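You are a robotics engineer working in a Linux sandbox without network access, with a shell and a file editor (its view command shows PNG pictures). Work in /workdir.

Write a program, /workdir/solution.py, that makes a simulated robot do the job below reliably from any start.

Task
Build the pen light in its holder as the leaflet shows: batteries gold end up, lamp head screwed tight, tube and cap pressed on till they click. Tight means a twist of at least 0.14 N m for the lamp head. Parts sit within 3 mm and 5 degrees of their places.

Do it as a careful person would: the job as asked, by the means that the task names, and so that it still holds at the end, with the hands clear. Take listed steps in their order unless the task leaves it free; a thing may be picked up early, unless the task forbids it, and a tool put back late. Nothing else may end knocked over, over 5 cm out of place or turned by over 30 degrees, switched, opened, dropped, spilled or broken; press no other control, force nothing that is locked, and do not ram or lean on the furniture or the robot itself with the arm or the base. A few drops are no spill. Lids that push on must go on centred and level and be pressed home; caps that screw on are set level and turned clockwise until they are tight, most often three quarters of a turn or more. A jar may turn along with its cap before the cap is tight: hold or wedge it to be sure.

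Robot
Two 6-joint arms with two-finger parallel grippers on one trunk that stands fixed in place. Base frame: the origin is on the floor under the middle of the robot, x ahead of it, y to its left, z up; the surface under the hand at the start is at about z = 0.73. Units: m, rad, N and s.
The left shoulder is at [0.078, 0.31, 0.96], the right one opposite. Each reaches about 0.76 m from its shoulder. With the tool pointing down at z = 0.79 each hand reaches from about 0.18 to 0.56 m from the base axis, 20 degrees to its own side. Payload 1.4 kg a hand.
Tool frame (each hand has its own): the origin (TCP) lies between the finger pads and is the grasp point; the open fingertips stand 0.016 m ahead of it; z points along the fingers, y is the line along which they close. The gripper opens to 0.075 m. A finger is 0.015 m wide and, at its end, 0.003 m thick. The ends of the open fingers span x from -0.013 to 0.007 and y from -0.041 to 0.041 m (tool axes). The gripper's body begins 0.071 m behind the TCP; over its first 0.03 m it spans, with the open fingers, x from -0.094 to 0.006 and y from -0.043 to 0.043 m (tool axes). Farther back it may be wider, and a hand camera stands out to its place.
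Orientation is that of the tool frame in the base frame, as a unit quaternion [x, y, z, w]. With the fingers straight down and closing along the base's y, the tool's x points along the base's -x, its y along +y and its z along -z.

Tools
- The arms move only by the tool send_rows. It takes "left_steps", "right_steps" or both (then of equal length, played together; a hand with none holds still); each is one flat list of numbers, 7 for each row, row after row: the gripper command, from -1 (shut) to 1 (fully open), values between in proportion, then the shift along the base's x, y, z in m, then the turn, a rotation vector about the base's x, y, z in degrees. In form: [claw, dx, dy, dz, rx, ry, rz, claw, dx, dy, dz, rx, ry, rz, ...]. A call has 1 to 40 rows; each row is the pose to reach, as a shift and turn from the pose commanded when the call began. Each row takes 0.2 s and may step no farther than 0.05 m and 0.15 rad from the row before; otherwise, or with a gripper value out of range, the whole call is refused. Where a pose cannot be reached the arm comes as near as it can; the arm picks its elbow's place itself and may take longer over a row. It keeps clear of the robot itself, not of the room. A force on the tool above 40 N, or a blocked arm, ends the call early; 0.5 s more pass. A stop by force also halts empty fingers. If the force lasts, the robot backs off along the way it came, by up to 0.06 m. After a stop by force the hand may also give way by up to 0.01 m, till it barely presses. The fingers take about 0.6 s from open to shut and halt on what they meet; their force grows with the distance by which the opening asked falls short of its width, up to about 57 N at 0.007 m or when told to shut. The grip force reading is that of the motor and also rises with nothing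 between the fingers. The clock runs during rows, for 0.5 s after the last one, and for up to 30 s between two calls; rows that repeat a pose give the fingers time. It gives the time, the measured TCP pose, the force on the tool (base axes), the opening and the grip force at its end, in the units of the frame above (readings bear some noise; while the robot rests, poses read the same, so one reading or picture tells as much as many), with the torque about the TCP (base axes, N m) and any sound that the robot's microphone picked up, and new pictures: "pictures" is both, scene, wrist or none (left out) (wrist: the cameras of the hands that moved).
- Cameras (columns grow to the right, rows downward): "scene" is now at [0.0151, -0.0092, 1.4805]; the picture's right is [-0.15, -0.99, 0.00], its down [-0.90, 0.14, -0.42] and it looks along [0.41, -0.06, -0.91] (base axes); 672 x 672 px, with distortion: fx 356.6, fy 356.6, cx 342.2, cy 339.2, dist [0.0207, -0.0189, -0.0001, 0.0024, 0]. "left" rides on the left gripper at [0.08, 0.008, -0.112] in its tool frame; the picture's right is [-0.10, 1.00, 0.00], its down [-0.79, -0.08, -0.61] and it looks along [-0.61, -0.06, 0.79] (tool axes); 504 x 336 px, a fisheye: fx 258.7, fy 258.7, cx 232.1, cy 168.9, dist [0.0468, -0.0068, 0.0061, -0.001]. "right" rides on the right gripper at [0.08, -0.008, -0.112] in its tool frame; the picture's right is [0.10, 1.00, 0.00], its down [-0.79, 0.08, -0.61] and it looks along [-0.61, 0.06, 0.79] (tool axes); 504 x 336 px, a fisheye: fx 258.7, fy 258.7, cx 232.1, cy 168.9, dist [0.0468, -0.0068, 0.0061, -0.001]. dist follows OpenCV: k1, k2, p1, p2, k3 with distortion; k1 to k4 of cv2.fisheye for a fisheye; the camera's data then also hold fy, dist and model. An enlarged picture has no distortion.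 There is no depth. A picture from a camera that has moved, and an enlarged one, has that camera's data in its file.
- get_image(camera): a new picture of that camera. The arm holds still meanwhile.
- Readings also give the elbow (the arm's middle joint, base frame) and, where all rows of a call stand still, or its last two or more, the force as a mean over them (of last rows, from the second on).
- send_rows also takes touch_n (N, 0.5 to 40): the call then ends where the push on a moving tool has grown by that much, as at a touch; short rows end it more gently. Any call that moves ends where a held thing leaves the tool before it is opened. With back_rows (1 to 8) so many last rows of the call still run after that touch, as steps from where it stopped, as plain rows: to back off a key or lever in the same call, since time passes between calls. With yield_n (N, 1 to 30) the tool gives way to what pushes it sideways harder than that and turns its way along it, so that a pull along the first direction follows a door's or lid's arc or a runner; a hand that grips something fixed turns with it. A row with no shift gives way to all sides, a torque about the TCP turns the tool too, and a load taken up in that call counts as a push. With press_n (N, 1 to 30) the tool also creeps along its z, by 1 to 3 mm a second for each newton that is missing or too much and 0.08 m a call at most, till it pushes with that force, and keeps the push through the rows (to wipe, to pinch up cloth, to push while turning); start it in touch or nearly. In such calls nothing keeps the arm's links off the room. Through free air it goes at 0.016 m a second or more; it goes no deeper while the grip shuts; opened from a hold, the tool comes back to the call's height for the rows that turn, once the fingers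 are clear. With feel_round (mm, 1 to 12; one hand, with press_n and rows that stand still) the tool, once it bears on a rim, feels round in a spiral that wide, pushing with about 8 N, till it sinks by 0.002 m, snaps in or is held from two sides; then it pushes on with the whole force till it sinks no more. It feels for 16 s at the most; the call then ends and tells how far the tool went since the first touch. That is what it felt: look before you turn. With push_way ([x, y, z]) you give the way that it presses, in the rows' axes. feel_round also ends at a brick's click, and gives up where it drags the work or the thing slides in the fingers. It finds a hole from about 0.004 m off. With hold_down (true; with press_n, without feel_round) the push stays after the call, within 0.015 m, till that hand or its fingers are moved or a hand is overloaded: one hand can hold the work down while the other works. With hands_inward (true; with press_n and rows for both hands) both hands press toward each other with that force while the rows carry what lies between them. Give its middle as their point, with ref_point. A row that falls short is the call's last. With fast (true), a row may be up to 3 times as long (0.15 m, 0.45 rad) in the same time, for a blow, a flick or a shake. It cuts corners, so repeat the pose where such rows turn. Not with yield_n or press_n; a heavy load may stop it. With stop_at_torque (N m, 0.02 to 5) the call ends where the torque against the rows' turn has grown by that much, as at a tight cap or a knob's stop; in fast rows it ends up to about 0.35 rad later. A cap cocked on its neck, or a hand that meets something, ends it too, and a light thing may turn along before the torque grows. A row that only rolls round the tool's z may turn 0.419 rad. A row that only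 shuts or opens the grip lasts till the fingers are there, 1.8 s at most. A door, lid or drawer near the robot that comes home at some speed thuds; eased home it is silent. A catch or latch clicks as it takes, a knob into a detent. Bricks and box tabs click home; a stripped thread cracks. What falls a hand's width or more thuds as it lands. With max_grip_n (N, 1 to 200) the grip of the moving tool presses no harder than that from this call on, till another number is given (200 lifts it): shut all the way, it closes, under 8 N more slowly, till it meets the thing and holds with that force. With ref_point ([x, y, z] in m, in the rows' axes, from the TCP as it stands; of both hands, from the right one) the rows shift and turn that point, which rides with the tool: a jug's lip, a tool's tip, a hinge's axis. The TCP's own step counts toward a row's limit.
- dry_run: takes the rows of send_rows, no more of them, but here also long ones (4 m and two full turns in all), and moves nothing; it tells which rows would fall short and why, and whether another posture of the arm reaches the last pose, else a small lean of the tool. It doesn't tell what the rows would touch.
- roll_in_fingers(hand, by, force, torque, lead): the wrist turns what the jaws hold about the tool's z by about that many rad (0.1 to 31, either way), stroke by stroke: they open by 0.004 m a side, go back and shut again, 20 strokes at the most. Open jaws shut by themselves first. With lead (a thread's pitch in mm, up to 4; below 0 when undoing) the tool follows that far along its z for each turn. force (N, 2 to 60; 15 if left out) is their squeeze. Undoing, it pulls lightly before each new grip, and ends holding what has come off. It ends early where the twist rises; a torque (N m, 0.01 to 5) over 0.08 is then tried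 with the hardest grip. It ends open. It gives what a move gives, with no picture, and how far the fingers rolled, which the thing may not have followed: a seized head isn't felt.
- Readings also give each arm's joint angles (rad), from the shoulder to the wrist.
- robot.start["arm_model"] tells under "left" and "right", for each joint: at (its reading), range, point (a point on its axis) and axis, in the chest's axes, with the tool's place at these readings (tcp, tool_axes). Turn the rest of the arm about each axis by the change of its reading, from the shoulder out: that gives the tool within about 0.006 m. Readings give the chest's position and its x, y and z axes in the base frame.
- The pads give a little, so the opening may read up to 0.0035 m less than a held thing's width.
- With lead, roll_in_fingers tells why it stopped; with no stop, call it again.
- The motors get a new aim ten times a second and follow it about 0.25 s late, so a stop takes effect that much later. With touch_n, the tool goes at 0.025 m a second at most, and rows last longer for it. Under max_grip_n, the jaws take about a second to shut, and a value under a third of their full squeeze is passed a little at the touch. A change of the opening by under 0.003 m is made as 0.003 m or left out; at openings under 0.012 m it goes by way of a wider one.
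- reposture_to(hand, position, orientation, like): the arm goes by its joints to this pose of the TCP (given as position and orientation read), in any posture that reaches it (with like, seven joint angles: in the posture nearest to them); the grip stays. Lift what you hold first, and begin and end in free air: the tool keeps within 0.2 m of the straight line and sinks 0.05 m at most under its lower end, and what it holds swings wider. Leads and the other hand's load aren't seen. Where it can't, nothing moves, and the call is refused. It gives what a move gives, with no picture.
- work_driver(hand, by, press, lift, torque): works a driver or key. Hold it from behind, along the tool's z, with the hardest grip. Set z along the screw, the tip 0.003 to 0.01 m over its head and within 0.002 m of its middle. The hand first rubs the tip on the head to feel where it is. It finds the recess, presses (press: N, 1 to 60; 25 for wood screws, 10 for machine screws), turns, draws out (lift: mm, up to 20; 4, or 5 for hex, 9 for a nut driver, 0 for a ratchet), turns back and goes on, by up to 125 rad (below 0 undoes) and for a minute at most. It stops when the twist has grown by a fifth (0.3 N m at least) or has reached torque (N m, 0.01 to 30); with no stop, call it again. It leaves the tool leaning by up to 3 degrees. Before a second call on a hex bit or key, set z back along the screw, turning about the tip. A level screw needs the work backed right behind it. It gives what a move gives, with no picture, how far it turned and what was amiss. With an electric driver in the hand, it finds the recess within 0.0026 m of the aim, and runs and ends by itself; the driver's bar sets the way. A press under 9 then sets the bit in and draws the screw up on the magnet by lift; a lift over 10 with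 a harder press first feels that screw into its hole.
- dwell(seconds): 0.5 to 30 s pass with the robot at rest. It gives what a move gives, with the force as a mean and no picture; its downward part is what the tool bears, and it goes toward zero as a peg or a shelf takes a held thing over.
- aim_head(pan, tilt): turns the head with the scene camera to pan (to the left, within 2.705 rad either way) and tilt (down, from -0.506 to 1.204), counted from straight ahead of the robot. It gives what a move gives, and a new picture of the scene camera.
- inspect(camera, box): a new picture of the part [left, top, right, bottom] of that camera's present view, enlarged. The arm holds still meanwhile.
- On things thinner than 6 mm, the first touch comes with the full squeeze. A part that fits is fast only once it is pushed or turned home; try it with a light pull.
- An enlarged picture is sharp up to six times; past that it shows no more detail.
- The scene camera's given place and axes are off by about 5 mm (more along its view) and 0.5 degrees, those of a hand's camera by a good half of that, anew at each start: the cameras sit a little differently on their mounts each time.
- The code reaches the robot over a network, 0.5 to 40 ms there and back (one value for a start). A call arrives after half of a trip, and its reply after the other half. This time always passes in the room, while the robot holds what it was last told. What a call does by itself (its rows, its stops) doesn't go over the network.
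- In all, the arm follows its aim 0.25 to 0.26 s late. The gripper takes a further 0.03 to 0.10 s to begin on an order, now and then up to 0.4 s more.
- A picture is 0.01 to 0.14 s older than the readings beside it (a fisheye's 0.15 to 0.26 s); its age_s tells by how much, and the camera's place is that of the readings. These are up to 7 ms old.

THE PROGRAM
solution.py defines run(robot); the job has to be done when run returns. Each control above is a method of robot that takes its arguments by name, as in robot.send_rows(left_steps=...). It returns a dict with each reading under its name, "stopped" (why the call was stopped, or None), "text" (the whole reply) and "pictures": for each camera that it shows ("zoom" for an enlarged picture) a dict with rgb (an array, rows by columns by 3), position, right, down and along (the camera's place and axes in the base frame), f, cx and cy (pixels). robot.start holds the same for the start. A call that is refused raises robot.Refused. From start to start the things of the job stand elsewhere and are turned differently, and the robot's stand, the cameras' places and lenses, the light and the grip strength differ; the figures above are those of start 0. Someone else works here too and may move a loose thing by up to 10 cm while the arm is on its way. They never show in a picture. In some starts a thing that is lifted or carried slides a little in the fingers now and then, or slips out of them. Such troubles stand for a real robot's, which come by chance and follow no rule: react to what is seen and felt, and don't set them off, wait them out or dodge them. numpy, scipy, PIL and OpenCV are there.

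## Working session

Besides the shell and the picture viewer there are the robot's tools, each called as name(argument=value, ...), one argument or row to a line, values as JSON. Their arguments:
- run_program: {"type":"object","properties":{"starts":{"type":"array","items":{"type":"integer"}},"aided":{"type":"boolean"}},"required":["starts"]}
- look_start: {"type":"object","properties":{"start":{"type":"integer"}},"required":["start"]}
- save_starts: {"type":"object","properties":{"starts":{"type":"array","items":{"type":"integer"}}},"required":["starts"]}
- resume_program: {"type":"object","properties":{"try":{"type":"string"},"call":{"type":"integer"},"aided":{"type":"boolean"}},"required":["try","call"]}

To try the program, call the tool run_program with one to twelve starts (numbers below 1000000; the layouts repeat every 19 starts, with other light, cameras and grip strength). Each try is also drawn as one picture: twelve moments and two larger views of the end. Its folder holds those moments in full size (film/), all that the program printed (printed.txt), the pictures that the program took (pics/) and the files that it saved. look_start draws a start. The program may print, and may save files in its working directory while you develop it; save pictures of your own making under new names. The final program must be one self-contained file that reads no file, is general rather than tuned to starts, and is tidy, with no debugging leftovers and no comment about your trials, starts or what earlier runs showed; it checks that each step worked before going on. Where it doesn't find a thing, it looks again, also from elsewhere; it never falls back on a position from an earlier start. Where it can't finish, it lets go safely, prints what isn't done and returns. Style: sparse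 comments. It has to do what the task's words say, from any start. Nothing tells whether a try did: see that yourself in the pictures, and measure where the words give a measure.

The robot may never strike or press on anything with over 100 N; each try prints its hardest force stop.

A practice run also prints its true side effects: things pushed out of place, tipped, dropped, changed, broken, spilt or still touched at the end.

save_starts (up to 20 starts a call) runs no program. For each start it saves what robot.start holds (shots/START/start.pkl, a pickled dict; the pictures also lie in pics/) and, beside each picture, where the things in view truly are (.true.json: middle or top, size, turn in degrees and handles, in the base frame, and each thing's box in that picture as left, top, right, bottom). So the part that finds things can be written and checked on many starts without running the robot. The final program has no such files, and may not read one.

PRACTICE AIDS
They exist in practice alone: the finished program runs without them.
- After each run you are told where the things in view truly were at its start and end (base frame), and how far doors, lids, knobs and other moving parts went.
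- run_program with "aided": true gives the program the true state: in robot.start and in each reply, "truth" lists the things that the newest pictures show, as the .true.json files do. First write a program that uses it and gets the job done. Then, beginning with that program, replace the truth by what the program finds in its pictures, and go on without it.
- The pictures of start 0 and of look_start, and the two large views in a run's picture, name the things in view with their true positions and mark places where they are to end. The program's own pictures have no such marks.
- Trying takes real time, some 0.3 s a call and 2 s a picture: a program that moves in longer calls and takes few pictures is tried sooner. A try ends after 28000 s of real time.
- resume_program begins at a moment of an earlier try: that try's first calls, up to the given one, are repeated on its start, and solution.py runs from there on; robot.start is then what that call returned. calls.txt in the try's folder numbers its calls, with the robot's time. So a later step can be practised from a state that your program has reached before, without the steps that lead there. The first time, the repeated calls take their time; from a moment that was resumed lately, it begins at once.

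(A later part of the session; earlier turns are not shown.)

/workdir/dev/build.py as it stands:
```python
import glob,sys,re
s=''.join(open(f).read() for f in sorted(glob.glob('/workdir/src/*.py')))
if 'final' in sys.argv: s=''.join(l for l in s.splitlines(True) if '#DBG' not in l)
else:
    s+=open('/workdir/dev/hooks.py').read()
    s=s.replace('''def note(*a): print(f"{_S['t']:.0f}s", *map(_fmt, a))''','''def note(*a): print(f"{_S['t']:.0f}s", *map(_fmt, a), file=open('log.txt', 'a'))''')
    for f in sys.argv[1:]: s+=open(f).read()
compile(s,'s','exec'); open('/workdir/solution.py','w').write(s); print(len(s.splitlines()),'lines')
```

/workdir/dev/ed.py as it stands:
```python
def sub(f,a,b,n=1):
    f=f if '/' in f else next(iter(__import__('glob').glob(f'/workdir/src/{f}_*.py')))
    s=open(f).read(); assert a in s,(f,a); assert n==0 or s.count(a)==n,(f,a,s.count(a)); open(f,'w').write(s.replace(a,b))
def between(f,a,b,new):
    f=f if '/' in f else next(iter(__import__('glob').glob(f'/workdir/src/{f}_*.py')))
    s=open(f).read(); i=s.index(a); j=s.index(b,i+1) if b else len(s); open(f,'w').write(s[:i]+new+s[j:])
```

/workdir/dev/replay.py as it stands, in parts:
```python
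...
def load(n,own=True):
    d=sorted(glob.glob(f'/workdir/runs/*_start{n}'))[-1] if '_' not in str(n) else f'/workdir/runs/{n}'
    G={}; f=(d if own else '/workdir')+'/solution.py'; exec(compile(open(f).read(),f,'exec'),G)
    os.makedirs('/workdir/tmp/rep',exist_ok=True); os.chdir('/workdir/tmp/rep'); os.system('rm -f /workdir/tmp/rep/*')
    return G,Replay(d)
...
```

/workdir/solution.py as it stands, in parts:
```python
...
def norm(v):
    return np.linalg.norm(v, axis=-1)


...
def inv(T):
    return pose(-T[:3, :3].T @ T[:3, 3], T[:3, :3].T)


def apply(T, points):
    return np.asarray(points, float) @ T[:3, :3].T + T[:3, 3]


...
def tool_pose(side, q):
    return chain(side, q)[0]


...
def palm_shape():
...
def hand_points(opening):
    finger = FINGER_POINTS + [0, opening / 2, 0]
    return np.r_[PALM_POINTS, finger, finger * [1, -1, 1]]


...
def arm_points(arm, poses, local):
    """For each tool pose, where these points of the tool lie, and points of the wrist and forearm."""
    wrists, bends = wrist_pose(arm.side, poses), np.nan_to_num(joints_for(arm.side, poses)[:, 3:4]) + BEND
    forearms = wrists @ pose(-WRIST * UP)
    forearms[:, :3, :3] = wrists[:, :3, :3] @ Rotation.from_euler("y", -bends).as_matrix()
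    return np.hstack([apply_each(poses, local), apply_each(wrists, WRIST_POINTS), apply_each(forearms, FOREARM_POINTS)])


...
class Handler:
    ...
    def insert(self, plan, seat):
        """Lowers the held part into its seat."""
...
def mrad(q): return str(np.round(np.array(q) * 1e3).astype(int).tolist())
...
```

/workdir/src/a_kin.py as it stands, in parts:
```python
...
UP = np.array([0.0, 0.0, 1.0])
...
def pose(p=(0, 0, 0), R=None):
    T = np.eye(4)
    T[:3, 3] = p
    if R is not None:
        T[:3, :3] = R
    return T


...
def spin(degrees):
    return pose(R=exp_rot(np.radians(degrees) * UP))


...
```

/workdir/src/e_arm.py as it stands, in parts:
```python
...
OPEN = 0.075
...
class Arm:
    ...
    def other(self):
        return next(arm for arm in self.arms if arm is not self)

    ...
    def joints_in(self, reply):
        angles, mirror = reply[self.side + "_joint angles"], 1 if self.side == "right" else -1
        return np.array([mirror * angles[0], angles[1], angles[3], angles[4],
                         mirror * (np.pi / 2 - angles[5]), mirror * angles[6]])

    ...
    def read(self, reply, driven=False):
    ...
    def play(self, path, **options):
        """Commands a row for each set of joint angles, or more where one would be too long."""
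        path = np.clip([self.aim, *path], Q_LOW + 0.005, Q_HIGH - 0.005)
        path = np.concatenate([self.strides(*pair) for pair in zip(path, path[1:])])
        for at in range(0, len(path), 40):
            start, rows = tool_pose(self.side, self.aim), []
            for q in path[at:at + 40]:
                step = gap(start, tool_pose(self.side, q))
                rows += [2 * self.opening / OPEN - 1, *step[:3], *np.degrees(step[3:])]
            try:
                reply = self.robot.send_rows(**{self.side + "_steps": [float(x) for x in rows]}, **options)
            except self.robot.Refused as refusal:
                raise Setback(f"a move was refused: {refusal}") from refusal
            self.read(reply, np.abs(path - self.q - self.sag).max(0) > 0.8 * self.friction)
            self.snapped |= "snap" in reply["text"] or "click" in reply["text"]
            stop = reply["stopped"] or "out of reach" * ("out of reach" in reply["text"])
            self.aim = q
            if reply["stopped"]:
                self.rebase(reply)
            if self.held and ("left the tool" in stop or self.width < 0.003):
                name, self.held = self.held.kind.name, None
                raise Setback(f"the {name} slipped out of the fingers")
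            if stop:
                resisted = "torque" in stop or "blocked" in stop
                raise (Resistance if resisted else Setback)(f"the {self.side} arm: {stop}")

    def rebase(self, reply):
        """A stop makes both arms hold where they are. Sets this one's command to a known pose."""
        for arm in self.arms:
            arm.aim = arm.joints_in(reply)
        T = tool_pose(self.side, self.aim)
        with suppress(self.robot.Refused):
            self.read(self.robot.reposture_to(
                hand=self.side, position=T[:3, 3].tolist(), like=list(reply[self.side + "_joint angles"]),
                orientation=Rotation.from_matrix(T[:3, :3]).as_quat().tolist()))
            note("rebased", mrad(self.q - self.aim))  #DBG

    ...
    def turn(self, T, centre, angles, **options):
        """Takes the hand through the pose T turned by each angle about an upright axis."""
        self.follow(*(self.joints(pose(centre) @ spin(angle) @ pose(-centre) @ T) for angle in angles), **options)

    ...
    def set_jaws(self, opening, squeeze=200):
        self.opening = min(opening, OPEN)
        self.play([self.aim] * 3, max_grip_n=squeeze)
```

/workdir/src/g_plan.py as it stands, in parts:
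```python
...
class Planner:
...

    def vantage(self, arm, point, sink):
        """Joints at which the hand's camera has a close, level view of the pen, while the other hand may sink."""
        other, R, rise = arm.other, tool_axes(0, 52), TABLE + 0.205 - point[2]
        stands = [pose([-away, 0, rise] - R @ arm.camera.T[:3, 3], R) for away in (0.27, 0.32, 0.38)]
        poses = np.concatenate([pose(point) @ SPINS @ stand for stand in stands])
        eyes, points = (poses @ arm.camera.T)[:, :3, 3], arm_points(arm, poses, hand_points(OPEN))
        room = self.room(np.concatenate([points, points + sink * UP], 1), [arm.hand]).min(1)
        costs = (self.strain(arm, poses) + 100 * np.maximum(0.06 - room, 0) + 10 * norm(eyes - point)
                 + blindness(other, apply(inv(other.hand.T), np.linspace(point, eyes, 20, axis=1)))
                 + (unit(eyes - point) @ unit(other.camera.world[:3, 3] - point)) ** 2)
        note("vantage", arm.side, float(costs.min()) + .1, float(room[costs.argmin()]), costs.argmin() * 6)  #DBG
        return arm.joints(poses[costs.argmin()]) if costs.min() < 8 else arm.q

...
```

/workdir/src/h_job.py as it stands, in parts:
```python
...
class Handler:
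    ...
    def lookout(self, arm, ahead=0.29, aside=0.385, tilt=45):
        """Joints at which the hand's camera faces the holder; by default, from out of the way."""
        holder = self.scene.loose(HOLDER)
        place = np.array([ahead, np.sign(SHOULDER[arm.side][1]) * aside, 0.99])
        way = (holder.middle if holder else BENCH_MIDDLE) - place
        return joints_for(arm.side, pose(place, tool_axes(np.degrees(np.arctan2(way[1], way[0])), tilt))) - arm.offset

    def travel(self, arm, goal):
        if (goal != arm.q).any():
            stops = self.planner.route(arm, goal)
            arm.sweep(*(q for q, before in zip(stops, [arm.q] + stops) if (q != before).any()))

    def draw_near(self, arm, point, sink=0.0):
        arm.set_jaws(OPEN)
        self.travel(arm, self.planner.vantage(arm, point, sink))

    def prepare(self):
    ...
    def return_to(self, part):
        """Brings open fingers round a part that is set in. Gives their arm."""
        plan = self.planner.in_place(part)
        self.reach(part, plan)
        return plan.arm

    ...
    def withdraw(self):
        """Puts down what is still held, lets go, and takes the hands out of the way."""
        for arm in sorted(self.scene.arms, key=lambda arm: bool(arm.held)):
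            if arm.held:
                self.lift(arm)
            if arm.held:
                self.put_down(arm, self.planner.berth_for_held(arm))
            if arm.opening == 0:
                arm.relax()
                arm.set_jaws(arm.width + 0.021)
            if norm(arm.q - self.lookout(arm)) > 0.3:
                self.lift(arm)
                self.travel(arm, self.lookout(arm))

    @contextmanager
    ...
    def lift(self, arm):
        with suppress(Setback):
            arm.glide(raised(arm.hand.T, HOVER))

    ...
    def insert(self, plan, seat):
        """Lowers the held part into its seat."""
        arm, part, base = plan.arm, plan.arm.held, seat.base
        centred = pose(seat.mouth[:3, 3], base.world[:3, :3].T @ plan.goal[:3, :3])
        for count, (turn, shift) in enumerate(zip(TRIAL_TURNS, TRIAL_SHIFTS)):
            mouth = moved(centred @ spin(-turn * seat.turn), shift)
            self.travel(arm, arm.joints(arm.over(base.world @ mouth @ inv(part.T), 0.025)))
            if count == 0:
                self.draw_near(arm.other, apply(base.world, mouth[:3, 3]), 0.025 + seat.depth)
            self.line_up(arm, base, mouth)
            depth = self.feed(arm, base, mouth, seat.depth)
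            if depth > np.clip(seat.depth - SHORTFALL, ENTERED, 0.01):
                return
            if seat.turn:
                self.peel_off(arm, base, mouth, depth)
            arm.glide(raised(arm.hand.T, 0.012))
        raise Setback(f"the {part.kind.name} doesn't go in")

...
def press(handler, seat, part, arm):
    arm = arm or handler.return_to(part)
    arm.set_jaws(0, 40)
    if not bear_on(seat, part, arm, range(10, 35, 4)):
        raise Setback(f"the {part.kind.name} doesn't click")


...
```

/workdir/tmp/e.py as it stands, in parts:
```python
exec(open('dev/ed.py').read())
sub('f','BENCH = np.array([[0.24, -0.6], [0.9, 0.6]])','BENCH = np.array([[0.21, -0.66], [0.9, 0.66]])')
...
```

```bash
cd /workdir && python3 dev/build.py >/dev/null && cat > dev/an20.py <<'EOF'
import pickle,sys,glob,numpy as np
sys.path.insert(0,'/workdir')
from solution import *
from scipy.spatial import cKDTree
class A:
    def __init__(s,side): s.side=side
def q6(side,a):
    m=1 if side=='right' else -1
    return np.array([m*a[0],a[1],a[3],a[4],m*(np.pi/2-a[5]),m*a[6]])
palm=palm_shape()
def clear(l,r,wl,wr):
    Tl,Tr=tool_pose('left',q6('left',l)),tool_pose('right',q6('right',r))
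    if norm(Tl[:3,3]-Tr[:3,3])>0.3: return 1,1
    pl=arm_points(A('left'),Tl[None],hand_points(wl))[0]; pr=arm_points(A('right'),Tr[None],hand_points(wr))[0]
    d,i=cKDTree(pl).query(pr); k=d.argmin()
    return d.min(), (mrad(apply(inv(Tl),pl[i[k]])),mrad(apply(inv(Tr),pr[k])))
_p=__builtins__.print
_p(clear([0.408, 0.407, 0.0, 1.759, 0.054, 1.365, -0.295],[0.559, 0.773, 0.0, 1.248, -0.03, 1.925, 0.168],.075,.027))
for d in sorted(sum([glob.glob(f'runs/{r}_*') for r in sys.argv[1:]],[])):
    f=open(d+'/replies.pkl','rb'); pickle.load(f); out=[]
    while True:
        try: n,k,r=pickle.load(f)
        except EOFError: break
        if n=='send_rows':
            c=clear(r['left_joint angles'],r['right_joint angles'],r['left_width'],r['right_width']); out.append((round(c[0],3),r['time'],c[1]))
    _p(d[5:],min(out))
EOF
python3 dev/an20.py 077 079
```

```text
(np.float64(0.007676743564607418), ('[-88, -63, -57]', '[-13, 31, -157]'))
077_start57 (np.float64(0.034), 1932.2, ('[-90, -25, -64]', '[7, 50, -85]'))
077_start58 (np.float64(0.039), 1748.4, ('[-88, -39, -57]', '[7, 50, -85]'))
077_start59 (np.float64(0.053), 799.6, ('[7, -52, -57]', '[-3, 40, 16]'))
077_start60 (np.float64(0.051), 900.2, ('[-17, -52, -57]', '[-3, 40, 16]'))
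077_start61 (np.float64(0.051), 1285.8, ('[-88, -39, -57]', '[7, 50, -85]'))
077_start62 (np.float64(0.049), 1639.7, ('[-88, -39, -57]', '[7, 50, -85]'))
077_start63 (np.float64(0.055), 186.2, ('[-3, -40, 16]', '[7, 50, -85]'))
077_start64 (np.float64(0.044), 269.0, ('[-3, 40, 16]', '[-90, 50, -57]'))
077_start65 (np.float64(0.048), 184.4, ('[7, -50, -85]', '[-3, 40, 16]'))
077_start66 (np.float64(0.054), 124.8, ('[7, -50, -57]', '[-3, 38, 16]'))
077_start67 (np.float64(0.056), 812.6, ('[-3, -40, 16]', '[7, 50, -57]'))
077_start68 (np.float64(0.057), 225.1, ('[-3, -40, 16]', '[-17, 50, -64]'))
079_start205 (np.float64(0.04), 770.5, ('[-90, -50, -57]', '[-90, 50, -57]'))
```

```bash
cd /workdir && python3 - <<'EOF'
exec(open('dev/ed.py').read())
sub('e','''            if reply["stopped"]:
                self.rebase(reply)
''','''            for arm in self.arms * bool(stop):
                arm.rebase(reply)
''')
sub('e','''            for arm in self.arms * bool(stop):
                arm.rebase(reply)
''','''            if stop:
                self.rebase(reply)
                self.other.rebase(reply)
''')
sub('e','''        """A stop makes both arms hold where they are. Sets this one's command to a known pose."""
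        for arm in self.arms:
            arm.aim = arm.joints_in(reply)
''','''        """A call that ends early leaves the command unknown. Sets it to where the arm is."""
        self.aim = self.joints_in(reply)
''')
sub('g','''    def vantage(self, arm, point, sink):
        """Joints at which the hand's camera has a close, level view of the pen, while the other hand may sink."""
''','''    def vantage(self, arm, point, sink, turn):
        """Joints at which the hand's camera has a close, level view, while the other hand may sink and turn."""
''')
sub('g','''        room = self.room(np.concatenate([points, points + sink * UP], 1), [arm.hand]).min(1)
''','''        points = np.hstack([apply(pose(point + up * UP) @ spin(angle), points - point)
                            for up in {0, sink} for angle in {0, turn}])
        room = self.room(points, [arm.hand]).min(1)
''')
sub('h','''    def draw_near(self, arm, point, sink=0.0):
        arm.set_jaws(OPEN)
        self.travel(arm, self.planner.vantage(arm, point, sink))
''','''    def draw_near(self, arm, point, sink=0, turn=0):
        arm.set_jaws(OPEN)
        self.travel(arm, self.planner.vantage(arm, point, sink, turn))

    def draw_back(self, arm):
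        if norm(arm.q - self.lookout(arm)) > 0.3:
            self.lift(arm)
            self.travel(arm, self.lookout(arm))
''')
sub('h','''                arm.set_jaws(arm.width + 0.021)
            if norm(arm.q - self.lookout(arm)) > 0.3:
                self.lift(arm)
                self.travel(arm, self.lookout(arm))
''','''                arm.set_jaws(arm.width + 0.021)
            self.draw_back(arm)
''')
sub('h','0.025 + seat.depth)\n','0.025 + seat.depth, seat.turn)\n')
sub('h','''    arm = arm or handler.return_to(part)
    start = arm.hand.T
''','''    arm = arm or handler.return_to(part)
    handler.draw_back(arm.other)
    start = arm.hand.T
''')
EOF
grep -n -A12 "def rebase" src/e_arm.py; python3 dev/build.py
```

```text
147:    def rebase(self, reply):
148-        """A call that ends early leaves the command unknown. Sets it to where the arm is."""
149-        self.aim = self.joints_in(reply)
150-        T = tool_pose(self.side, self.aim)
151-        with suppress(self.robot.Refused):
152-            self.read(self.robot.reposture_to(
153-                hand=self.side, position=T[:3, 3].tolist(), like=list(reply[self.side + "_joint angles"]),
154-                orientation=Rotation.from_matrix(T[:3, :3]).as_quat().tolist()))
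155-            note("rebased", mrad(self.q - self.aim))  #DBG
156-
157-    def move(self, *stops, pace=1.0, rest=2, **options):
158-        """Commands straight joint paths through the stops, eased at both ends of each."""
159-        path = [self.aim]
1961 lines
```

run_program(
  starts=[72,91,110,69,70,73,74,75,76,77,78,79],
  aided=true,
)

```text
start 72: the program ran to its end; ended at 1340 s after 631 calls; force stops 0; side effects: none; picture: runs/084_start72/film.png
truly, at the start (base frame, m): slim battery middle [0.509, 0.19, 0.757], turned -53.0 degrees; slim battery middle [0.534, 0.158, 0.757], turned -53.0 degrees; slim battery middle [0.558, 0.126, 0.757], turned -53.0 degrees; pink liner middle [0.722, -0.109, 0.78], turned 36.0 degrees; lamp head middle [0.546, 0.312, 0.748], turned -45.0 degrees; clear tube middle [0.437, 0.012, 0.747], turned -30.0 degrees; end cap middle [0.623, -0.121, 0.739], turned 118.0 degrees; battery block middle [0.534, 0.158, 0.739], turned -53.0 degrees; blue liner middle [0.59, -0.23, 0.79], turned -90.0 degrees; pen light grip middle [0.635, 0.0, 0.777], turned -90.0 degrees; small parcel middle [0.655, 0.47, 0.76], turned -6.0 degrees; small parcel middle [0.675, -0.48, 0.76], turned 7.0 degrees
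truly, at the end (base frame, m): slim battery middle [0.643, -0.001, 0.803], turned -71.0 degrees; slim battery middle [0.632, 0.006, 0.803], turned -40.0 degrees; slim battery middle [0.633, -0.008, 0.803], turned -67.0 degrees; pink liner middle [0.636, 0.001, 0.89], turned 69.0 degrees; lamp head middle [0.635, 0.0, 0.827], turned -76.0 degrees; clear tube middle [0.635, 0.0, 0.889], turned 160.0 degrees; end cap middle [0.635, 0.0, 0.942], turned 30.0 degrees; blue liner middle [0.59, -0.23, 0.79], turned -90.0 degrees; battery block middle [0.533, 0.157, 0.739], turned -52.0 degrees; small parcel middle [0.655, 0.47, 0.76], turned -6.0 degrees
Looking again: the end cap slipped out of the fingers.
The pen light is built.

start 91: the program ran to its end; ended at 1529 s after 740 calls; force stops 0; side effects: none; picture: runs/084_start91/film.png
truly, at the start (base frame, m): slim battery middle [0.509, 0.19, 0.757], turned -53.0 degrees; slim battery middle [0.534, 0.158, 0.757], turned -53.0 degrees; slim battery middle [0.558, 0.126, 0.757], turned -53.0 degrees; pink liner middle [0.722, -0.109, 0.78], turned 36.0 degrees; lamp head middle [0.546, 0.312, 0.748], turned -45.0 degrees; clear tube middle [0.437, 0.012, 0.747], turned -30.0 degrees; end cap middle [0.623, -0.121, 0.739], turned 118.0 degrees; battery block middle [0.534, 0.158, 0.739], turned -53.0 degrees; blue liner middle [0.59, -0.23, 0.79], turned -90.0 degrees; pen light grip middle [0.635, 0.0, 0.777], turned -90.0 degrees
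truly, at the end (base frame, m): slim battery middle [0.642, 0.0, 0.803], turned -32.0 degrees; slim battery middle [0.63, 0.007, 0.803], turned -66.0 degrees; slim battery middle [0.631, -0.008, 0.803], turned -77.0 degrees; pink liner middle [0.635, 0.001, 0.89], turned 34.0 degrees; lamp head middle [0.635, 0.0, 0.827], turned -76.0 degrees; clear tube middle [0.635, 0.0, 0.889], turned 154.0 degrees; end cap middle [0.635, 0.0, 0.942], turned 106.0 degrees; blue liner middle [0.59, -0.23, 0.79], turned -90.0 degrees; battery block middle [0.531, 0.159, 0.739], turned -52.0 degrees; small parcel middle [0.655, 0.47, 0.76], turned -6.0 degrees
The pen light is built.

start 110: the program ran to its end; ended at 1973 s after 968 calls; force stops 0; side effects: none; picture: runs/084_start110/film.png
truly, at the start (base frame, m): slim battery middle [0.509, 0.19, 0.757], turned -53.0 degrees; slim battery middle [0.534, 0.158, 0.757], turned -53.0 degrees; slim battery middle [0.558, 0.126, 0.757], turned -53.0 degrees; pink liner middle [0.722, -0.109, 0.78], turned 36.0 degrees; lamp head middle [0.546, 0.312, 0.748], turned -45.0 degrees; clear tube middle [0.437, 0.012, 0.747], turned -30.0 degrees; end cap middle [0.623, -0.121, 0.739], turned 118.0 degrees; battery block middle [0.534, 0.158, 0.739], turned -53.0 degrees; pen light grip middle [0.635, 0.0, 0.777], turned -90.0 degrees; blue liner middle [0.59, -0.23, 0.79], turned -90.0 degrees; small parcel middle [0.655, 0.47, 0.76], turned -6.0 degrees
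truly, at the end (base frame, m): slim battery middle [0.643, 0.001, 0.803], turned -64.0 degrees; slim battery middle [0.632, 0.007, 0.803], turned -82.0 degrees; slim battery middle [0.631, -0.007, 0.803], turned -49.0 degrees; pink liner middle [0.634, 0.001, 0.89], turned 39.0 degrees; lamp head middle [0.635, 0.0, 0.827], turned -68.0 degrees; clear tube middle [0.635, 0.0, 0.889], turned 155.0 degrees; end cap middle [0.635, 0.0, 0.942], turned 165.0 degrees; blue liner middle [0.59, -0.23, 0.79], turned -90.0 degrees; battery block middle [0.533, 0.158, 0.739], turned -52.0 degrees; small parcel middle [0.655, 0.47, 0.76], turned -6.0 degrees
Looking again: the pink liner doesn't go in.
Looking again: the end cap is not where it was.
The pen light is built.

start 69: the program ran to its end; ended at 1911 s after 930 calls; force stops 0; side effects: none; picture: runs/084_start69/film.png
truly, at the start (base frame, m): slim battery middle [0.496, 0.13, 0.757], turned -86.0 degrees; slim battery middle [0.499, 0.09, 0.757], turned -86.0 degrees; slim battery middle [0.501, 0.05, 0.757], turned -86.0 degrees; pink liner middle [0.569, -0.167, 0.78], turned 65.0 degrees; lamp head middle [0.37, 0.162, 0.748], turned -135.0 degrees; clear tube middle [0.661, 0.148, 0.747], turned -105.0 degrees; end cap middle [0.436, 0.086, 0.739], turned 87.0 degrees; battery block middle [0.499, 0.09, 0.739], turned -86.0 degrees; pen light grip middle [0.535, -0.05, 0.777], turned -90.0 degrees; blue liner middle [0.49, -0.28, 0.79], turned -90.0 degrees; small parcel middle [0.555, 0.42, 0.76], turned -6.0 degrees; peg block middle [0.535, -0.28, 0.744], turned -90.0 degrees
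truly, at the end (base frame, m): slim battery middle [0.53, -0.043, 0.803], turned -109.0 degrees; slim battery middle [0.53, -0.057, 0.803], turned -100.0 degrees; pink liner middle [0.534, -0.049, 0.89], turned 46.0 degrees; lamp head middle [0.535, -0.05, 0.827], turned -163.0 degrees; clear tube middle [0.535, -0.05, 0.889], turned 106.0 degrees; end cap middle [0.535, -0.05, 0.942], turned 62.0 degrees; blue liner middle [0.49, -0.28, 0.79], turned -90.0 degrees; small parcel middle [0.555, 0.42, 0.76], turned -6.0 degrees; peg block middle [0.535, -0.28, 0.744], turned -90.0 degrees; small parcel middle [0.575, -0.53, 0.76], turned 7.0 degrees; battery block middle [0.499, 0.089, 0.739], turned -87.0 degrees
Looking again: the end cap slipped out of the fingers.
The pen light is built.

start 70: the program ran to its end; ended at 1611 s after 776 calls; force stops 0; side effects: none; picture: runs/084_start70/film.png
truly, at the start (base frame, m): slim battery middle [0.436, 0.072, 0.757], turned -73.0 degrees; slim battery middle [0.448, 0.034, 0.757], turned -73.0 degrees; slim battery middle [0.46, -0.004, 0.757], turned -73.0 degrees; pink liner middle [0.484, -0.267, 0.78], turned 175.0 degrees; lamp head middle [0.675, -0.002, 0.748], turned -102.0 degrees; clear tube middle [0.626, -0.22, 0.747], turned -153.0 degrees; end cap middle [0.463, -0.1, 0.739], turned 19.0 degrees; battery block middle [0.448, 0.034, 0.739], turned -73.0 degrees; blue liner middle [0.49, -0.38, 0.79], turned -90.0 degrees; peg block middle [0.535, -0.38, 0.744], turned -90.0 degrees; small parcel middle [0.555, 0.32, 0.76], turned -6.0 degrees; small parcel middle [0.575, -0.63, 0.76], turned 7.0 degrees; pen light grip middle [0.535, -0.15, 0.777], turned -90.0 degrees
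truly, at the end (base frame, m): slim battery middle [0.543, -0.149, 0.803], turned -65.0 degrees; slim battery middle [0.53, -0.143, 0.803], turned -104.0 degrees; pink liner middle [0.534, -0.15, 0.89], turned -169.0 degrees; lamp head middle [0.535, -0.15, 0.827], turned -116.0 degrees; clear tube middle [0.535, -0.15, 0.889], turned -140.0 degrees; end cap middle [0.535, -0.15, 0.942], turned 33.0 degrees; blue liner middle [0.49, -0.38, 0.79], turned -90.0 degrees; small parcel middle [0.555, 0.32, 0.76], turned -6.0 degrees; peg block middle [0.535, -0.38, 0.744], turned -90.0 degrees; pen light grip middle [0.535, -0.15, 0.777], turned -90.0 degrees
Looking again: the end cap is not where it was.
The pen light is built.

start 73: the program ran to its end; ended at 1684 s after 805 calls; force stops 0; side effects: none; picture: runs/084_start73/film.png
truly, at the start (base frame, m): slim battery middle [0.525, 0.123, 0.757], turned -121.0 degrees; slim battery middle [0.505, 0.089, 0.757], turned -121.0 degrees; slim battery middle [0.484, 0.054, 0.757], turned -121.0 degrees; pink liner middle [0.684, -0.117, 0.78], turned -105.0 degrees; lamp head middle [0.545, -0.162, 0.748], turned 148.0 degrees; clear tube middle [0.374, -0.052, 0.747], turned 14.0 degrees; end cap middle [0.671, -0.226, 0.739], turned -71.0 degrees; small parcel middle [0.555, 0.42, 0.76], turned -6.0 degrees; blue liner middle [0.49, -0.28, 0.79], turned -90.0 degrees; small parcel middle [0.575, -0.53, 0.76], turned 7.0 degrees; peg block middle [0.535, -0.28, 0.744], turned -90.0 degrees
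truly, at the end (base frame, m): slim battery middle [0.531, -0.057, 0.803], turned -137.0 degrees; slim battery middle [0.531, -0.044, 0.803], turned -132.0 degrees; slim battery middle [0.543, -0.05, 0.803], turned -150.0 degrees; pink liner middle [0.536, -0.05, 0.89], turned -77.0 degrees; lamp head middle [0.535, -0.05, 0.827], turned 160.0 degrees; clear tube middle [0.535, -0.05, 0.889], turned 131.0 degrees; end cap middle [0.535, -0.05, 0.942], turned -26.0 degrees; blue liner middle [0.49, -0.28, 0.79], turned -90.0 degrees; small parcel middle [0.555, 0.42, 0.76], turned -6.0 degrees; peg block middle [0.535, -0.28, 0.744], turned -90.0 degrees; small parcel middle [0.575, -0.53, 0.76], turned 7.0 degrees; battery block middle [0.505, 0.088, 0.739], turned -121.0 degrees
Looking again: the clear tube is not where it was.
Looking again: the end cap slipped out of the fingers.
Looking again: the end cap has shifted in the fingers.
The pen light is built.

start 74: the program ran to its end; ended at 1649 s after 793 calls; force stops 0; side effects: none; picture: runs/084_start74/film.png
truly, at the start (base frame, m): slim battery middle [0.467, 0.238, 0.757], turned -102.0 degrees; slim battery middle [0.458, 0.199, 0.757], turned -102.0 degrees; slim battery middle [0.45, 0.16, 0.757], turned -102.0 degrees; pink liner middle [0.582, -0.117, 0.78], turned 46.0 degrees; lamp head middle [0.54, 0.268, 0.748], turned 71.0 degrees; clear tube middle [0.67, 0.167, 0.747], turned -103.0 degrees; end cap middle [0.509, -0.102, 0.739], turned -46.0 degrees; battery block middle [0.458, 0.199, 0.739], turned -102.0 degrees; blue liner middle [0.49, -0.23, 0.79], turned -90.0 degrees; small parcel middle [0.575, -0.48, 0.76], turned 7.0 degrees; pen light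 grip middle [0.535, 0.0, 0.777], turned -90.0 degrees; peg block middle [0.535, -0.23, 0.744], turned -90.0 degrees; small parcel middle [0.555, 0.47, 0.76], turned -6.0 degrees
truly, at the end (base frame, m): slim battery middle [0.531, 0.008, 0.803], turned -109.0 degrees; slim battery middle [0.532, -0.007, 0.803], turned -116.0 degrees; slim battery middle [0.543, -0.001, 0.803], turned -85.0 degrees; pink liner middle [0.534, 0.0, 0.89], turned 55.0 degrees; lamp head middle [0.535, 0.0, 0.827], turned 42.0 degrees; clear tube middle [0.535, 0.0, 0.889], turned 142.0 degrees; end cap middle [0.535, 0.0, 0.942], turned -71.0 degrees; blue liner middle [0.49, -0.23, 0.79], turned -90.0 degrees; battery block middle [0.46, 0.198, 0.739], turned -103.0 degrees; small parcel middle [0.555, 0.47, 0.76], turned -6.0 degrees; small parcel middle [0.575, -0.48, 0.76], turned 7.0 degrees; peg block middle [0.535, -0.23, 0.744], turned -90.0 degrees
The pen light is built.

start 75: the program ran to its end; ended at 1202 s after 537 calls; force stops 0; side effects: none; picture: runs/084_start75/film.png
truly, at the start (base frame, m): slim battery middle [0.348, 0.08, 0.757], turned -71.0 degrees; slim battery middle [0.361, 0.042, 0.757], turned -71.0 degrees; slim battery middle [0.375, 0.004, 0.757], turned -71.0 degrees; pink liner middle [0.719, -0.12, 0.78], turned 133.0 degrees; lamp head middle [0.51, -0.145, 0.748], turned 163.0 degrees; clear tube middle [0.625, -0.122, 0.747], turned -86.0 degrees; end cap middle [0.542, 0.119, 0.739], turned 43.0 degrees; battery block middle [0.361, 0.042, 0.739], turned -71.0 degrees; pen light grip middle [0.535, 0.0, 0.777], turned -90.0 degrees; blue liner middle [0.49, -0.23, 0.79], turned -90.0 degrees; small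 parcel middle [0.575, -0.48, 0.76], turned 7.0 degrees
truly, at the end (base frame, m): slim battery middle [0.542, 0.0, 0.803], turned -64.0 degrees; slim battery middle [0.532, 0.006, 0.803], turned -66.0 degrees; slim battery middle [0.532, -0.007, 0.803], turned -83.0 degrees; pink liner middle [0.719, -0.12, 0.78], turned 133.0 degrees; lamp head middle [0.535, 0.0, 0.827], turned -168.0 degrees; clear tube middle [0.743, 0.206, 0.747], turned -5.0 degrees; end cap middle [0.398, 0.243, 0.739], turned 48.0 degrees; blue liner middle [0.49, -0.23, 0.79], turned -90.0 degrees; small parcel middle [0.555, 0.47, 0.76], turned -6.0 degrees; small parcel middle [0.575, -0.48, 0.76], turned 7.0 degrees; peg block middle [0.535, -0.23, 0.744], turned -90.0 degrees; battery block middle [0.365, 0.04, 0.739], turned -71.0 degrees
Looking again: the end cap is not where it was.
Looking again: the clear tube can't be reached.
Looking again: the clear tube can't be reached.
Looking again: the clear tube can't be reached.
Looking again: the clear tube can't be reached.
Looking again: the clear tube can't be reached.
Looking again: the clear tube can't be reached.
Looking again: the clear tube can't be reached.
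Stopped: the clear tube could not be fitted. Not fitted: clear tube, pink liner, end cap.

start 76: the program ran to its end; ended at 1759 s after 841 calls; force stops 0; side effects: none; picture: runs/084_start76/film.png
truly, at the start (base frame, m): slim battery middle [0.447, 0.026, 0.757], turned -97.0 degrees; slim battery middle [0.443, -0.014, 0.757], turned -97.0 degrees; slim battery middle [0.438, -0.054, 0.757], turned -97.0 degrees; pink liner middle [0.33, -0.195, 0.78], turned -147.0 degrees; lamp head middle [0.513, 0.167, 0.748], turned -172.0 degrees; clear tube middle [0.607, 0.007, 0.747], turned 142.0 degrees; end cap middle [0.674, -0.224, 0.739], turned -150.0 degrees; pen light grip middle [0.535, -0.15, 0.777], turned -90.0 degrees; battery block middle [0.443, -0.014, 0.739], turned -97.0 degrees; blue liner middle [0.49, -0.38, 0.79], turned -90.0 degrees; small parcel middle [0.555, 0.32, 0.76], turned -6.0 degrees; peg block middle [0.535, -0.38, 0.744], turned -90.0 degrees
truly, at the end (base frame, m): slim battery middle [0.531, -0.143, 0.803], turned -135.0 degrees; slim battery middle [0.529, -0.156, 0.803], turned -146.0 degrees; slim battery middle [0.542, -0.15, 0.803], turned -94.0 degrees; pink liner middle [0.536, -0.149, 0.89], turned -170.0 degrees; lamp head middle [0.535, -0.15, 0.827], turned 163.0 degrees; clear tube middle [0.535, -0.15, 0.889], turned 98.0 degrees; end cap middle [0.535, -0.15, 0.942], turned -141.0 degrees; blue liner middle [0.49, -0.38, 0.79], turned -90.0 degrees; peg block middle [0.535, -0.38, 0.744], turned -90.0 degrees; small parcel middle [0.555, 0.32, 0.76], turned -6.0 degrees; pen light grip middle [0.535, -0.15, 0.777], turned -90.0 degrees; small parcel middle [0.575, -0.63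, 0.76], turned 7.0 degrees
The pen light is built.

start 77: the program ran to its end; ended at 2703 s after 1375 calls; force stops 0; side effects: none; picture: runs/084_start77/film.png
truly, at the start (base frame, m): slim battery middle [0.383, 0.116, 0.757], turned -73.0 degrees; slim battery middle [0.394, 0.077, 0.757], turned -73.0 degrees; slim battery middle [0.406, 0.039, 0.757], turned -73.0 degrees; pink liner middle [0.563, -0.323, 0.78], turned 175.0 degrees; lamp head middle [0.523, 0.13, 0.748], turned -32.0 degrees; clear tube middle [0.548, -0.12, 0.747], turned -70.0 degrees; end cap middle [0.399, -0.115, 0.739], turned -66.0 degrees; battery block middle [0.394, 0.077, 0.739], turned -73.0 degrees; pen light grip middle [0.535, 0.0, 0.777], turned -90.0 degrees; blue liner middle [0.49, -0.23, 0.79], turned -90.0 degrees; small parcel middle [0.575, -0.48, 0.76], turned 7.0 degrees; small parcel middle [0.555, 0.47, 0.76], turned -6.0 degrees; peg block middle [0.535, -0.23, 0.744], turned -90.0 degrees
truly, at the end (base frame, m): slim battery middle [0.543, 0.001, 0.803], turned -86.0 degrees; slim battery middle [0.531, 0.006, 0.803], turned -74.0 degrees; slim battery middle [0.532, -0.007, 0.803], turned -65.0 degrees; pink liner middle [0.535, 0.0, 0.9], turned 91.0 degrees; lamp head middle [0.535, 0.0, 0.827], turned -46.0 degrees; clear tube middle [0.535, 0.0, 0.889], turned -107.0 degrees; end cap middle [0.321, -0.083, 0.739], turned -39.0 degrees; blue liner middle [0.49, -0.23, 0.79], turned -90.0 degrees; small parcel middle [0.555, 0.47, 0.76], turned -6.0 degrees; small parcel middle [0.575, -0.48, 0.76], turned 7.0 degrees; peg block middle [0.535, -0.23, 0.744], turned -90.0 degrees; battery block middle [0.396, 0.077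, 0.739], turned -73.0 degrees
Looking again: the clear tube is not where it was.
Looking again: the clear tube is not between the fingers.
Looking again: the pink liner doesn't slide down.
Looking again: the left arm: stopped in row 3 (left hand): the held thing left the tool; the commanded pose is now the measured one.
Looking again: the pink liner doesn't slide down.
Stopped: the pink liner could not be fitted. Not fitted: pink liner, end cap.

start 78: the program ran to its end; ended at 1748 s after 802 calls; force stops 0; side effects: none; picture: runs/084_start78/film.png
truly, at the start (base frame, m): slim battery middle [0.459, 0.2, 0.757], turned -81.0 degrees; slim battery middle [0.466, 0.16, 0.757], turned -81.0 degrees; slim battery middle [0.472, 0.121, 0.757], turned -81.0 degrees; pink liner middle [0.642, -0.197, 0.78], turned 102.0 degrees; lamp head middle [0.639, 0.11, 0.748], turned 146.0 degrees; clear tube middle [0.551, 0.131, 0.747], turned 11.0 degrees; end cap middle [0.363, 0.077, 0.739], turned 20.0 degrees; battery block middle [0.466, 0.16, 0.739], turned -81.0 degrees; pen light grip middle [0.535, 0.0, 0.777], turned -90.0 degrees; blue liner middle [0.49, -0.23, 0.79], turned -90.0 degrees; peg block middle [0.535, -0.23, 0.744], turned -90.0 degrees
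truly, at the end (base frame, m): slim battery middle [0.544, 0.0, 0.803], turned -90.0 degrees; slim battery middle [0.531, 0.007, 0.803], turned -91.0 degrees; slim battery middle [0.53, -0.007, 0.803], turned -100.0 degrees; pink liner middle [0.534, 0.001, 0.89], turned 163.0 degrees; lamp head middle [0.535, 0.0, 0.827], turned 137.0 degrees; clear tube middle [0.535, 0.0, 0.889], turned 141.0 degrees; end cap middle [0.535, 0.0, 0.942], turned 19.0 degrees; blue liner middle [0.49, -0.23, 0.79], turned -90.0 degrees; small parcel middle [0.555, 0.47, 0.76], turned -6.0 degrees; battery block middle [0.47, 0.159, 0.739], turned -82.0 degrees; small parcel middle [0.575, -0.48, 0.76], turned 7.0 degrees; peg block middle [0.535, -0.23, 0.744], turned -90.0 degrees
The pen light is built.

start 79: the program ran to its end; ended at 1436 s after 663 calls; force stops 0; side effects: none; picture: runs/084_start79/film.png
truly, at the start (base frame, m): slim battery middle [0.572, 0.236, 0.757], turned -89.0 degrees; slim battery middle [0.573, 0.196, 0.757], turned -89.0 degrees; slim battery middle [0.573, 0.156, 0.757], turned -89.0 degrees; pink liner middle [0.479, -0.014, 0.78], turned -27.0 degrees; lamp head middle [0.503, 0.329, 0.748], turned 38.0 degrees; clear tube middle [0.657, 0.064, 0.747], turned -73.0 degrees; end cap middle [0.474, 0.166, 0.739], turned -147.0 degrees; battery block middle [0.573, 0.196, 0.739], turned -89.0 degrees; blue liner middle [0.54, -0.23, 0.79], turned -90.0 degrees; pen light grip middle [0.585, 0.0, 0.777], turned -90.0 degrees; small parcel middle [0.605, 0.47, 0.76], turned -6.0 degrees; peg block middle [0.585, -0.23, 0.744], turned -90.0 degrees
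truly, at the end (base frame, m): slim battery middle [0.593, 0.001, 0.803], turned -115.0 degrees; slim battery middle [0.582, 0.006, 0.803], turned -101.0 degrees; slim battery middle [0.58, -0.006, 0.803], turned -98.0 degrees; pink liner middle [0.585, -0.001, 0.89], turned -10.0 degrees; lamp head middle [0.585, 0.0, 0.827], turned 2.0 degrees; clear tube middle [0.585, 0.0, 0.889], turned -132.0 degrees; end cap middle [0.585, 0.0, 0.942], turned 166.0 degrees; blue liner middle [0.54, -0.23, 0.79], turned -90.0 degrees; small parcel middle [0.605, 0.47, 0.76], turned -6.0 degrees; battery block middle [0.571, 0.196, 0.739], turned -90.0 degrees; small parcel middle [0.625, -0.48, 0.76], turned 7.0 degrees; peg block middle [0.585, -0.23, 0.744], turned -90.0 degrees
The pen light is built.
```

```bash
cd /workdir; grep -E "PLAN|found clear|PRINT|TEXT|TRUE|in hand" runs/084_start75/log.txt | awk '$1+0>700' | cut -c1-200 | head -40
```

```text
774s TRUE tube [625, -122, 747] y-86 t90 iner [490, -230, 790] y-90 t0 cap [542, 119, 739] y43 t0
774s PLAN clear tube right 2.6 -60 [535, 1, 834] -
796s in hand [0.9 0.1 1.0 0.1 0.3 -0.0]
885s PLAN end cap left 0.2 48 [536, 0, 934] -
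894s PRINT Looking again: the end cap is not where it was.
903s PLAN end cap left 0.2 48 [536, 0, 934] -
927s in hand [2.5 -0.1 0.1 0.0 5.1 -0.0]
1006s GAUGE [-1.2 -0.3 125.1] TRUE tube [535, 0, 890] y-72 t180 cap [535, 0, 943] y39 t0
1050s in hand [-2.5 0.1 -2.1 -0.0 -0.8 0.0]
1088s GAUGE TRUE tube [535, 0, 890] y-72 t180 cap [402, 242, 739] y52 t0
1088s PLAN clear tube - left 0.5 -96 [400, 296, 747]
1113s in hand [1.0 0.1 -0.6 0.0 -0.1 -0.3]
1169s found clear tube [742.8 209.0 746.9] 90 1
1169s PLAN clear tube - -
1169s PRINT Looking again: the clear tube can't be reached.
1169s found clear tube [742.3 210.3 746.9] 90 1
1169s PLAN clear tube - -
1169s PRINT Looking again: the clear tube can't be reached.
1169s found clear tube [741.8 211.7 746.8] 90 1
1169s PLAN clear tube - -
1169s PRINT Looking again: the clear tube can't be reached.
1169s found clear tube [741.2 213.1 746.8] 90 1
1169s PLAN clear tube - -
1169s PRINT Looking again: the clear tube can't be reached.
1169s found clear tube [740.8 214.2 746.8] 90 1
1169s PLAN clear tube - -
1169s PRINT Looking again: the clear tube can't be reached.
1169s found clear tube [740.4 215.2 746.9] 90 1
1169s PLAN clear tube - -
1169s PRINT Looking again: the clear tube can't be reached.
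1169s found clear tube [740.1 216.2 746.8] 90 1
1169s PLAN clear tube - -
1169s PRINT Looking again: the clear tube can't be reached.
1169s PRINT Stopped: the clear tube could not be fitted. Not fitted: clear tube, pink liner, end cap.
```

```bash
cd /workdir && grep -E "PLAN pink|depth|sink|PRINT|TEXT|seated" runs/084_start77/log.txt | sed -n '/PLAN pink/,$p' | cut -c1-190 | head -60; grep -h -E "sink" runs/084_*/log.txt | grep -v "^2[0-9][0-9][0-9]s" | cut -c1-20 | tr '\n' ';'
```

```text
1979s PLAN pink liner right 1.5 48 [535, 4, 875] -
2049s depth 8.0mm 7.6mm [-0.5 0.4 0.0] [0.6 -0.5]
2052s depth 36.9mm 34.0mm [0.0 -0.9 0.0] [0.8 -0.2]
2056s depth 60.0mm 60.3mm [-0.2 -1.2 0.0] [0.4 -0.4]
2058s depth 70.2mm 70.2mm [0.2 -1.1 0.0] [0.1 -0.1]
2074s sink 0.00 [1.2 -1.9 0.0 -0.0 -0.0 -0.2] TRUE iner [536, 0, 900] y-141 t1 tube [535, 0, 889] y19 t0
2085s seated True [0.6 -0.8 17.9] [-0.3 1.1]
2110s sink 32.7mm [0.7 -0.4 0.5 -0.1 -0.2 0.0] TRUE iner [536, 1, 900] y-141 t2 tube [536, 1, 889] y19 t0
2116s sink 32.7mm [-0.5 0.4 1.0 0.1 0.1 0.0] TRUE iner [536, 1, 900] y-141 t1 tube [536, 1, 889] y19 t0
2123s sink 32.4mm [0.3 -0.0 0.1 0.1 0.1 0.0] TRUE iner [536, 1, 900] y-143 t2 tube [536, 1, 889] y17 t1
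2129s sink 32.1mm [-0.5 0.5 -0.2 0.1 0.2 0.0] TRUE iner [536, 1, 900] y-143 t2 tube [535, 1, 889] y18 t1
2136s sink 26.7mm [-0.8 0.7 -0.8 0.1 0.2 0.0] TRUE iner [536, 0, 900] y-140 t1 tube [536, 0, 889] y21 t0
2150s sink 32.4mm [1.2 -1.7 -3.8 -0.0 -0.2 0.2] TRUE iner [537, 2, 901] y-150 t2 tube [536, 1, 889] y11 t1
2160s sink 0.00 [1.3 0.0 2.3 -0.4 0.1 -0.3] TRUE iner [535, 0, 900] y-150 t1 tube [535, 0, 889] y10 t0
2172s seated True [0.5 -0.8 17.9] [-0.1 1.1]
2200s sink 33.0mm [0.1 -0.0 2.2 -0.1 -0.2 0.0] TRUE iner [536, 1, 900] y-150 t1 tube [535, 1, 889] y10 t0
2206s sink 33.0mm [-0.2 0.3 -1.8 0.3 0.4 0.0] TRUE iner [536, 1, 900] y-150 t1 tube [535, 1, 889] y11 t0
2213s sink 32.7mm [-2.3 -1.0 -0.3 0.2 0.2 -0.2] TRUE iner [535, 1, 900] y-150 t1 tube [535, 1, 889] y11 t0
2219s sink 32.7mm [1.2 1.7 -1.6 0.2 0.2 0.2] TRUE iner [537, 3, 901] y-150 t2 tube [536, 2, 889] y10 t1
2227s sink 27.3mm [-0.3 -2.0 5.5 -0.3 -0.5 -0.2] TRUE iner [536, 1, 900] y-151 t2 tube [535, 1, 889] y10 t1
2241s sink 33.6mm [-3.2 1.3 -11.9 0.8 1.1 0.2] TRUE iner [536, 2, 901] y-158 t2 tube [536, 2, 889] y3 t1
2250s sink 27.0mm [-1.7 0.4 -0.9 -0.3 0.5 -0.5] TRUE iner [535, -1, 900] y-158 t1 tube [535, -1, 889] y3 t0
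2261s sink 26.4mm [2.1 -1.7 1.7 -0.4 -0.6 0.1] TRUE iner [536, 1, 900] y-170 t2 tube [535, 1, 889] y-9 t0
2273s sink 27.3mm [0.2 0.6 -1.3 -0.1 0.1 0.2] TRUE iner [536, 1, 900] y179 t2 tube [535, 1, 889] y-20 t1
2284s sink 27.0mm [0.4 0.2 -2.1 0.2 -0.1 0.1] TRUE iner [536, 1, 901] y171 t2 tube [536, 1, 889] y-28 t1
2287s PRINT Looking again: the pink liner doesn't slide down.
2299s seated True [-0.5 -0.8 18.0] [0.7 0.7]
2334s sink 33.0mm [-0.9 0.5 -1.9 0.1 0.2 0.0] TRUE iner [535, 0, 900] y158 t1 tube [535, 0, 889] y-41 t0
2340s sink 33.0mm [0.3 -0.9 4.6 -0.3 -0.1 -0.1] TRUE iner [535, 0, 900] y158 t1 tube [535, 0, 889] y-41 t0
2346s sink 32.4mm [2.2 0.7 1.8 0.4 -0.2 0.4] TRUE iner [536, 1, 901] y159 t2 tube [536, 1, 889] y-40 t1
2352s sink 32.7mm [0.6 -2.0 -1.0 -0.4 0.1 -0.3] TRUE iner [535, -1, 900] y159 t1 tube [535, -1, 889] y-40 t0
2362s sink 0.00 [2.5 0.6 8.2 -0.0 -0.9 0.4] TRUE iner [535, 0, 900] y160 t1 tube [535, 0, 889] y-39 t0
2375s seated True [0.2 -0.6 17.7] [1.1 0.9]
2417s sink 33.0mm [0.0 0.0 0.0 0.0 0.0 -0.0] TRUE iner [535, 0, 900] y160 t1 tube [535, 0, 889] y-39 t0
2424s sink 32.1mm [1.0 -0.7 7.1 -0.2 -0.4 -0.0] TRUE iner [535, 0, 900] y160 t1 tube [535, 0, 889] y-39 t0
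2430s sink 33.0mm [-1.2 0.7 -2.8 0.3 0.5 -0.0] TRUE iner [535, 0, 900] y160 t1 tube [535, 0, 889] y-39 t0
2438s sink 27.0mm [-0.1 -0.0 1.9 -0.0 -0.0 -0.0] TRUE iner [535, 0, 900] y158 t1 tube [535, 0, 889] y-40 t0
2449s sink 32.4mm [1.7 -0.9 -2.0 0.2 -0.3 0.4] TRUE iner [536, 1, 901] y148 t2 tube [535, 1, 889] y-51 t1
2456s TEXT stopped in row 3 (left hand): the held thing left the tool; the commanded pose is now the measured one
2457s PRINT Looking again: the left arm: stopped in row 3 (left hand): the held thing left the tool; the commanded pose is now the measured one.
2471s seated True [-0.4 -0.6 17.9] [0.9 0.6]
2504s sink 33.0mm [0.0 0.0 0.0 -0.0 0.0 -0.0] TRUE iner [536, 3, 901] y149 t2 tube [536, 3, 889] y-50 t1
2511s sink 32.7mm [-0.6 0.5 3.3 0.1 0.1 0.0] TRUE iner [536, 3, 901] y149 t2 tube [536, 3, 889] y-50 t1
2517s sink 32.7mm [0.5 -0.2 -0.9 0.0 0.0 0.0] TRUE iner [537, 3, 901] y149 t2 tube [536, 3, 889] y-50 t1
2525s sink 27.3mm [0.1 0.2 2.5 -0.1 -0.1 0.0] TRUE iner [536, 2, 901] y149 t2 tube [536, 2, 889] y-50 t1
2538s sink 26.7mm [1.2 -0.4 5.2 -0.1 -0.5 0.8] TRUE iner [535, 0, 900] y140 t1 tube [535, 0, 889] y-58 t0
2550s sink 33.0mm [-1.4 2.0 -5.7 0.9 0.5 0.7] TRUE iner [536, 1, 901] y131 t2 tube [535, 1, 889] y-67 t1
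2560s sink 0.00 [-0.8 -0.7 10.2 -0.6 -0.5 -0.3] TRUE iner [535, 0, 900] y131 t1 tube [535, 0, 889] y-67 t0
2573s seated True [-0.4 -0.5 17.9] [0.9 0.3]
2602s sink 33.0mm [0.0 0.0 0.0 0.0 0.0 0.0] TRUE iner [535, 0, 900] y131 t1 tube [535, 0, 889] y-67 t0
2609s sink 32.4mm [2.1 -1.3 6.7 -0.4 -0.6 0.0] TRUE iner [535, 0, 900] y131 t1 tube [535, 0, 889] y-67 t0
2615s sink 33.0mm [-2.1 1.2 -6.1 0.6 1.0 -0.0] TRUE iner [536, 0, 900] y131 t1 tube [535, 1, 889] y-67 t0
2622s sink 33.0mm [-1.2 0.7 1.2 0.1 0.2 -0.0] TRUE iner [535, 0, 900] y132 t1 tube [535, 1, 889] y-67 t0
2629s sink 32.4mm [-0.2 0.0 -1.4 0.1 0.2 -0.0] TRUE iner [535, 0, 900] y132 t1 tube [535, 0, 889] y-67 t0
2635s sink 26.7mm [-1.3 0.7 -2.0 0.2 0.3 -0.0] TRUE iner [536, 0, 900] y134 t1 tube [536, 0, 889] y-65 t0
2650s sink 27.0mm [-0.0 -1.6 1.2 -0.1 -0.4 0.3] TRUE iner [535, 0, 900] y122 t1 tube [535, 0, 889] y-76 t0
2662s sink 27.0mm [-2.8 -1.3 -1.3 0.3 0.3 0.2] TRUE iner [535, -1, 900] y116 t1 tube [535, 0, 889] y-83 t0
2675s sink 26.7mm [0.7 -2.4 -0.8 0.1 -0.4 0.6] TRUE iner [535, -1, 900] y103 t1 tube [535, -1, 889] y-96 t0
2686s sink 32.1mm [-0.8 0.6 -5.3 0.5 0.4 0.5] TRUE iner [535, 0, 900] y91 t1 tube [535, 0, 889] y-107 t0
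2686s PRINT Looking again: the pink liner doesn't slide down.
1808s sink 0.00 [0.0;1568s sink 27.2mm [0;1580s sink 27.9mm [-;1592s sink 27.0mm [0;1606s sink 0.00 [-1.;1480s sink 0.00 [0.0;1213s sink 0.00 [0.0;1590s sink 0.00 [0.0;1528s sink 0.00 [0.0;1600s sink 0.00 [0.0;1630s sink 0.00 [0.0;1334s sink 0.00 [1.2;1388s sink 0.00 [0.0;
```

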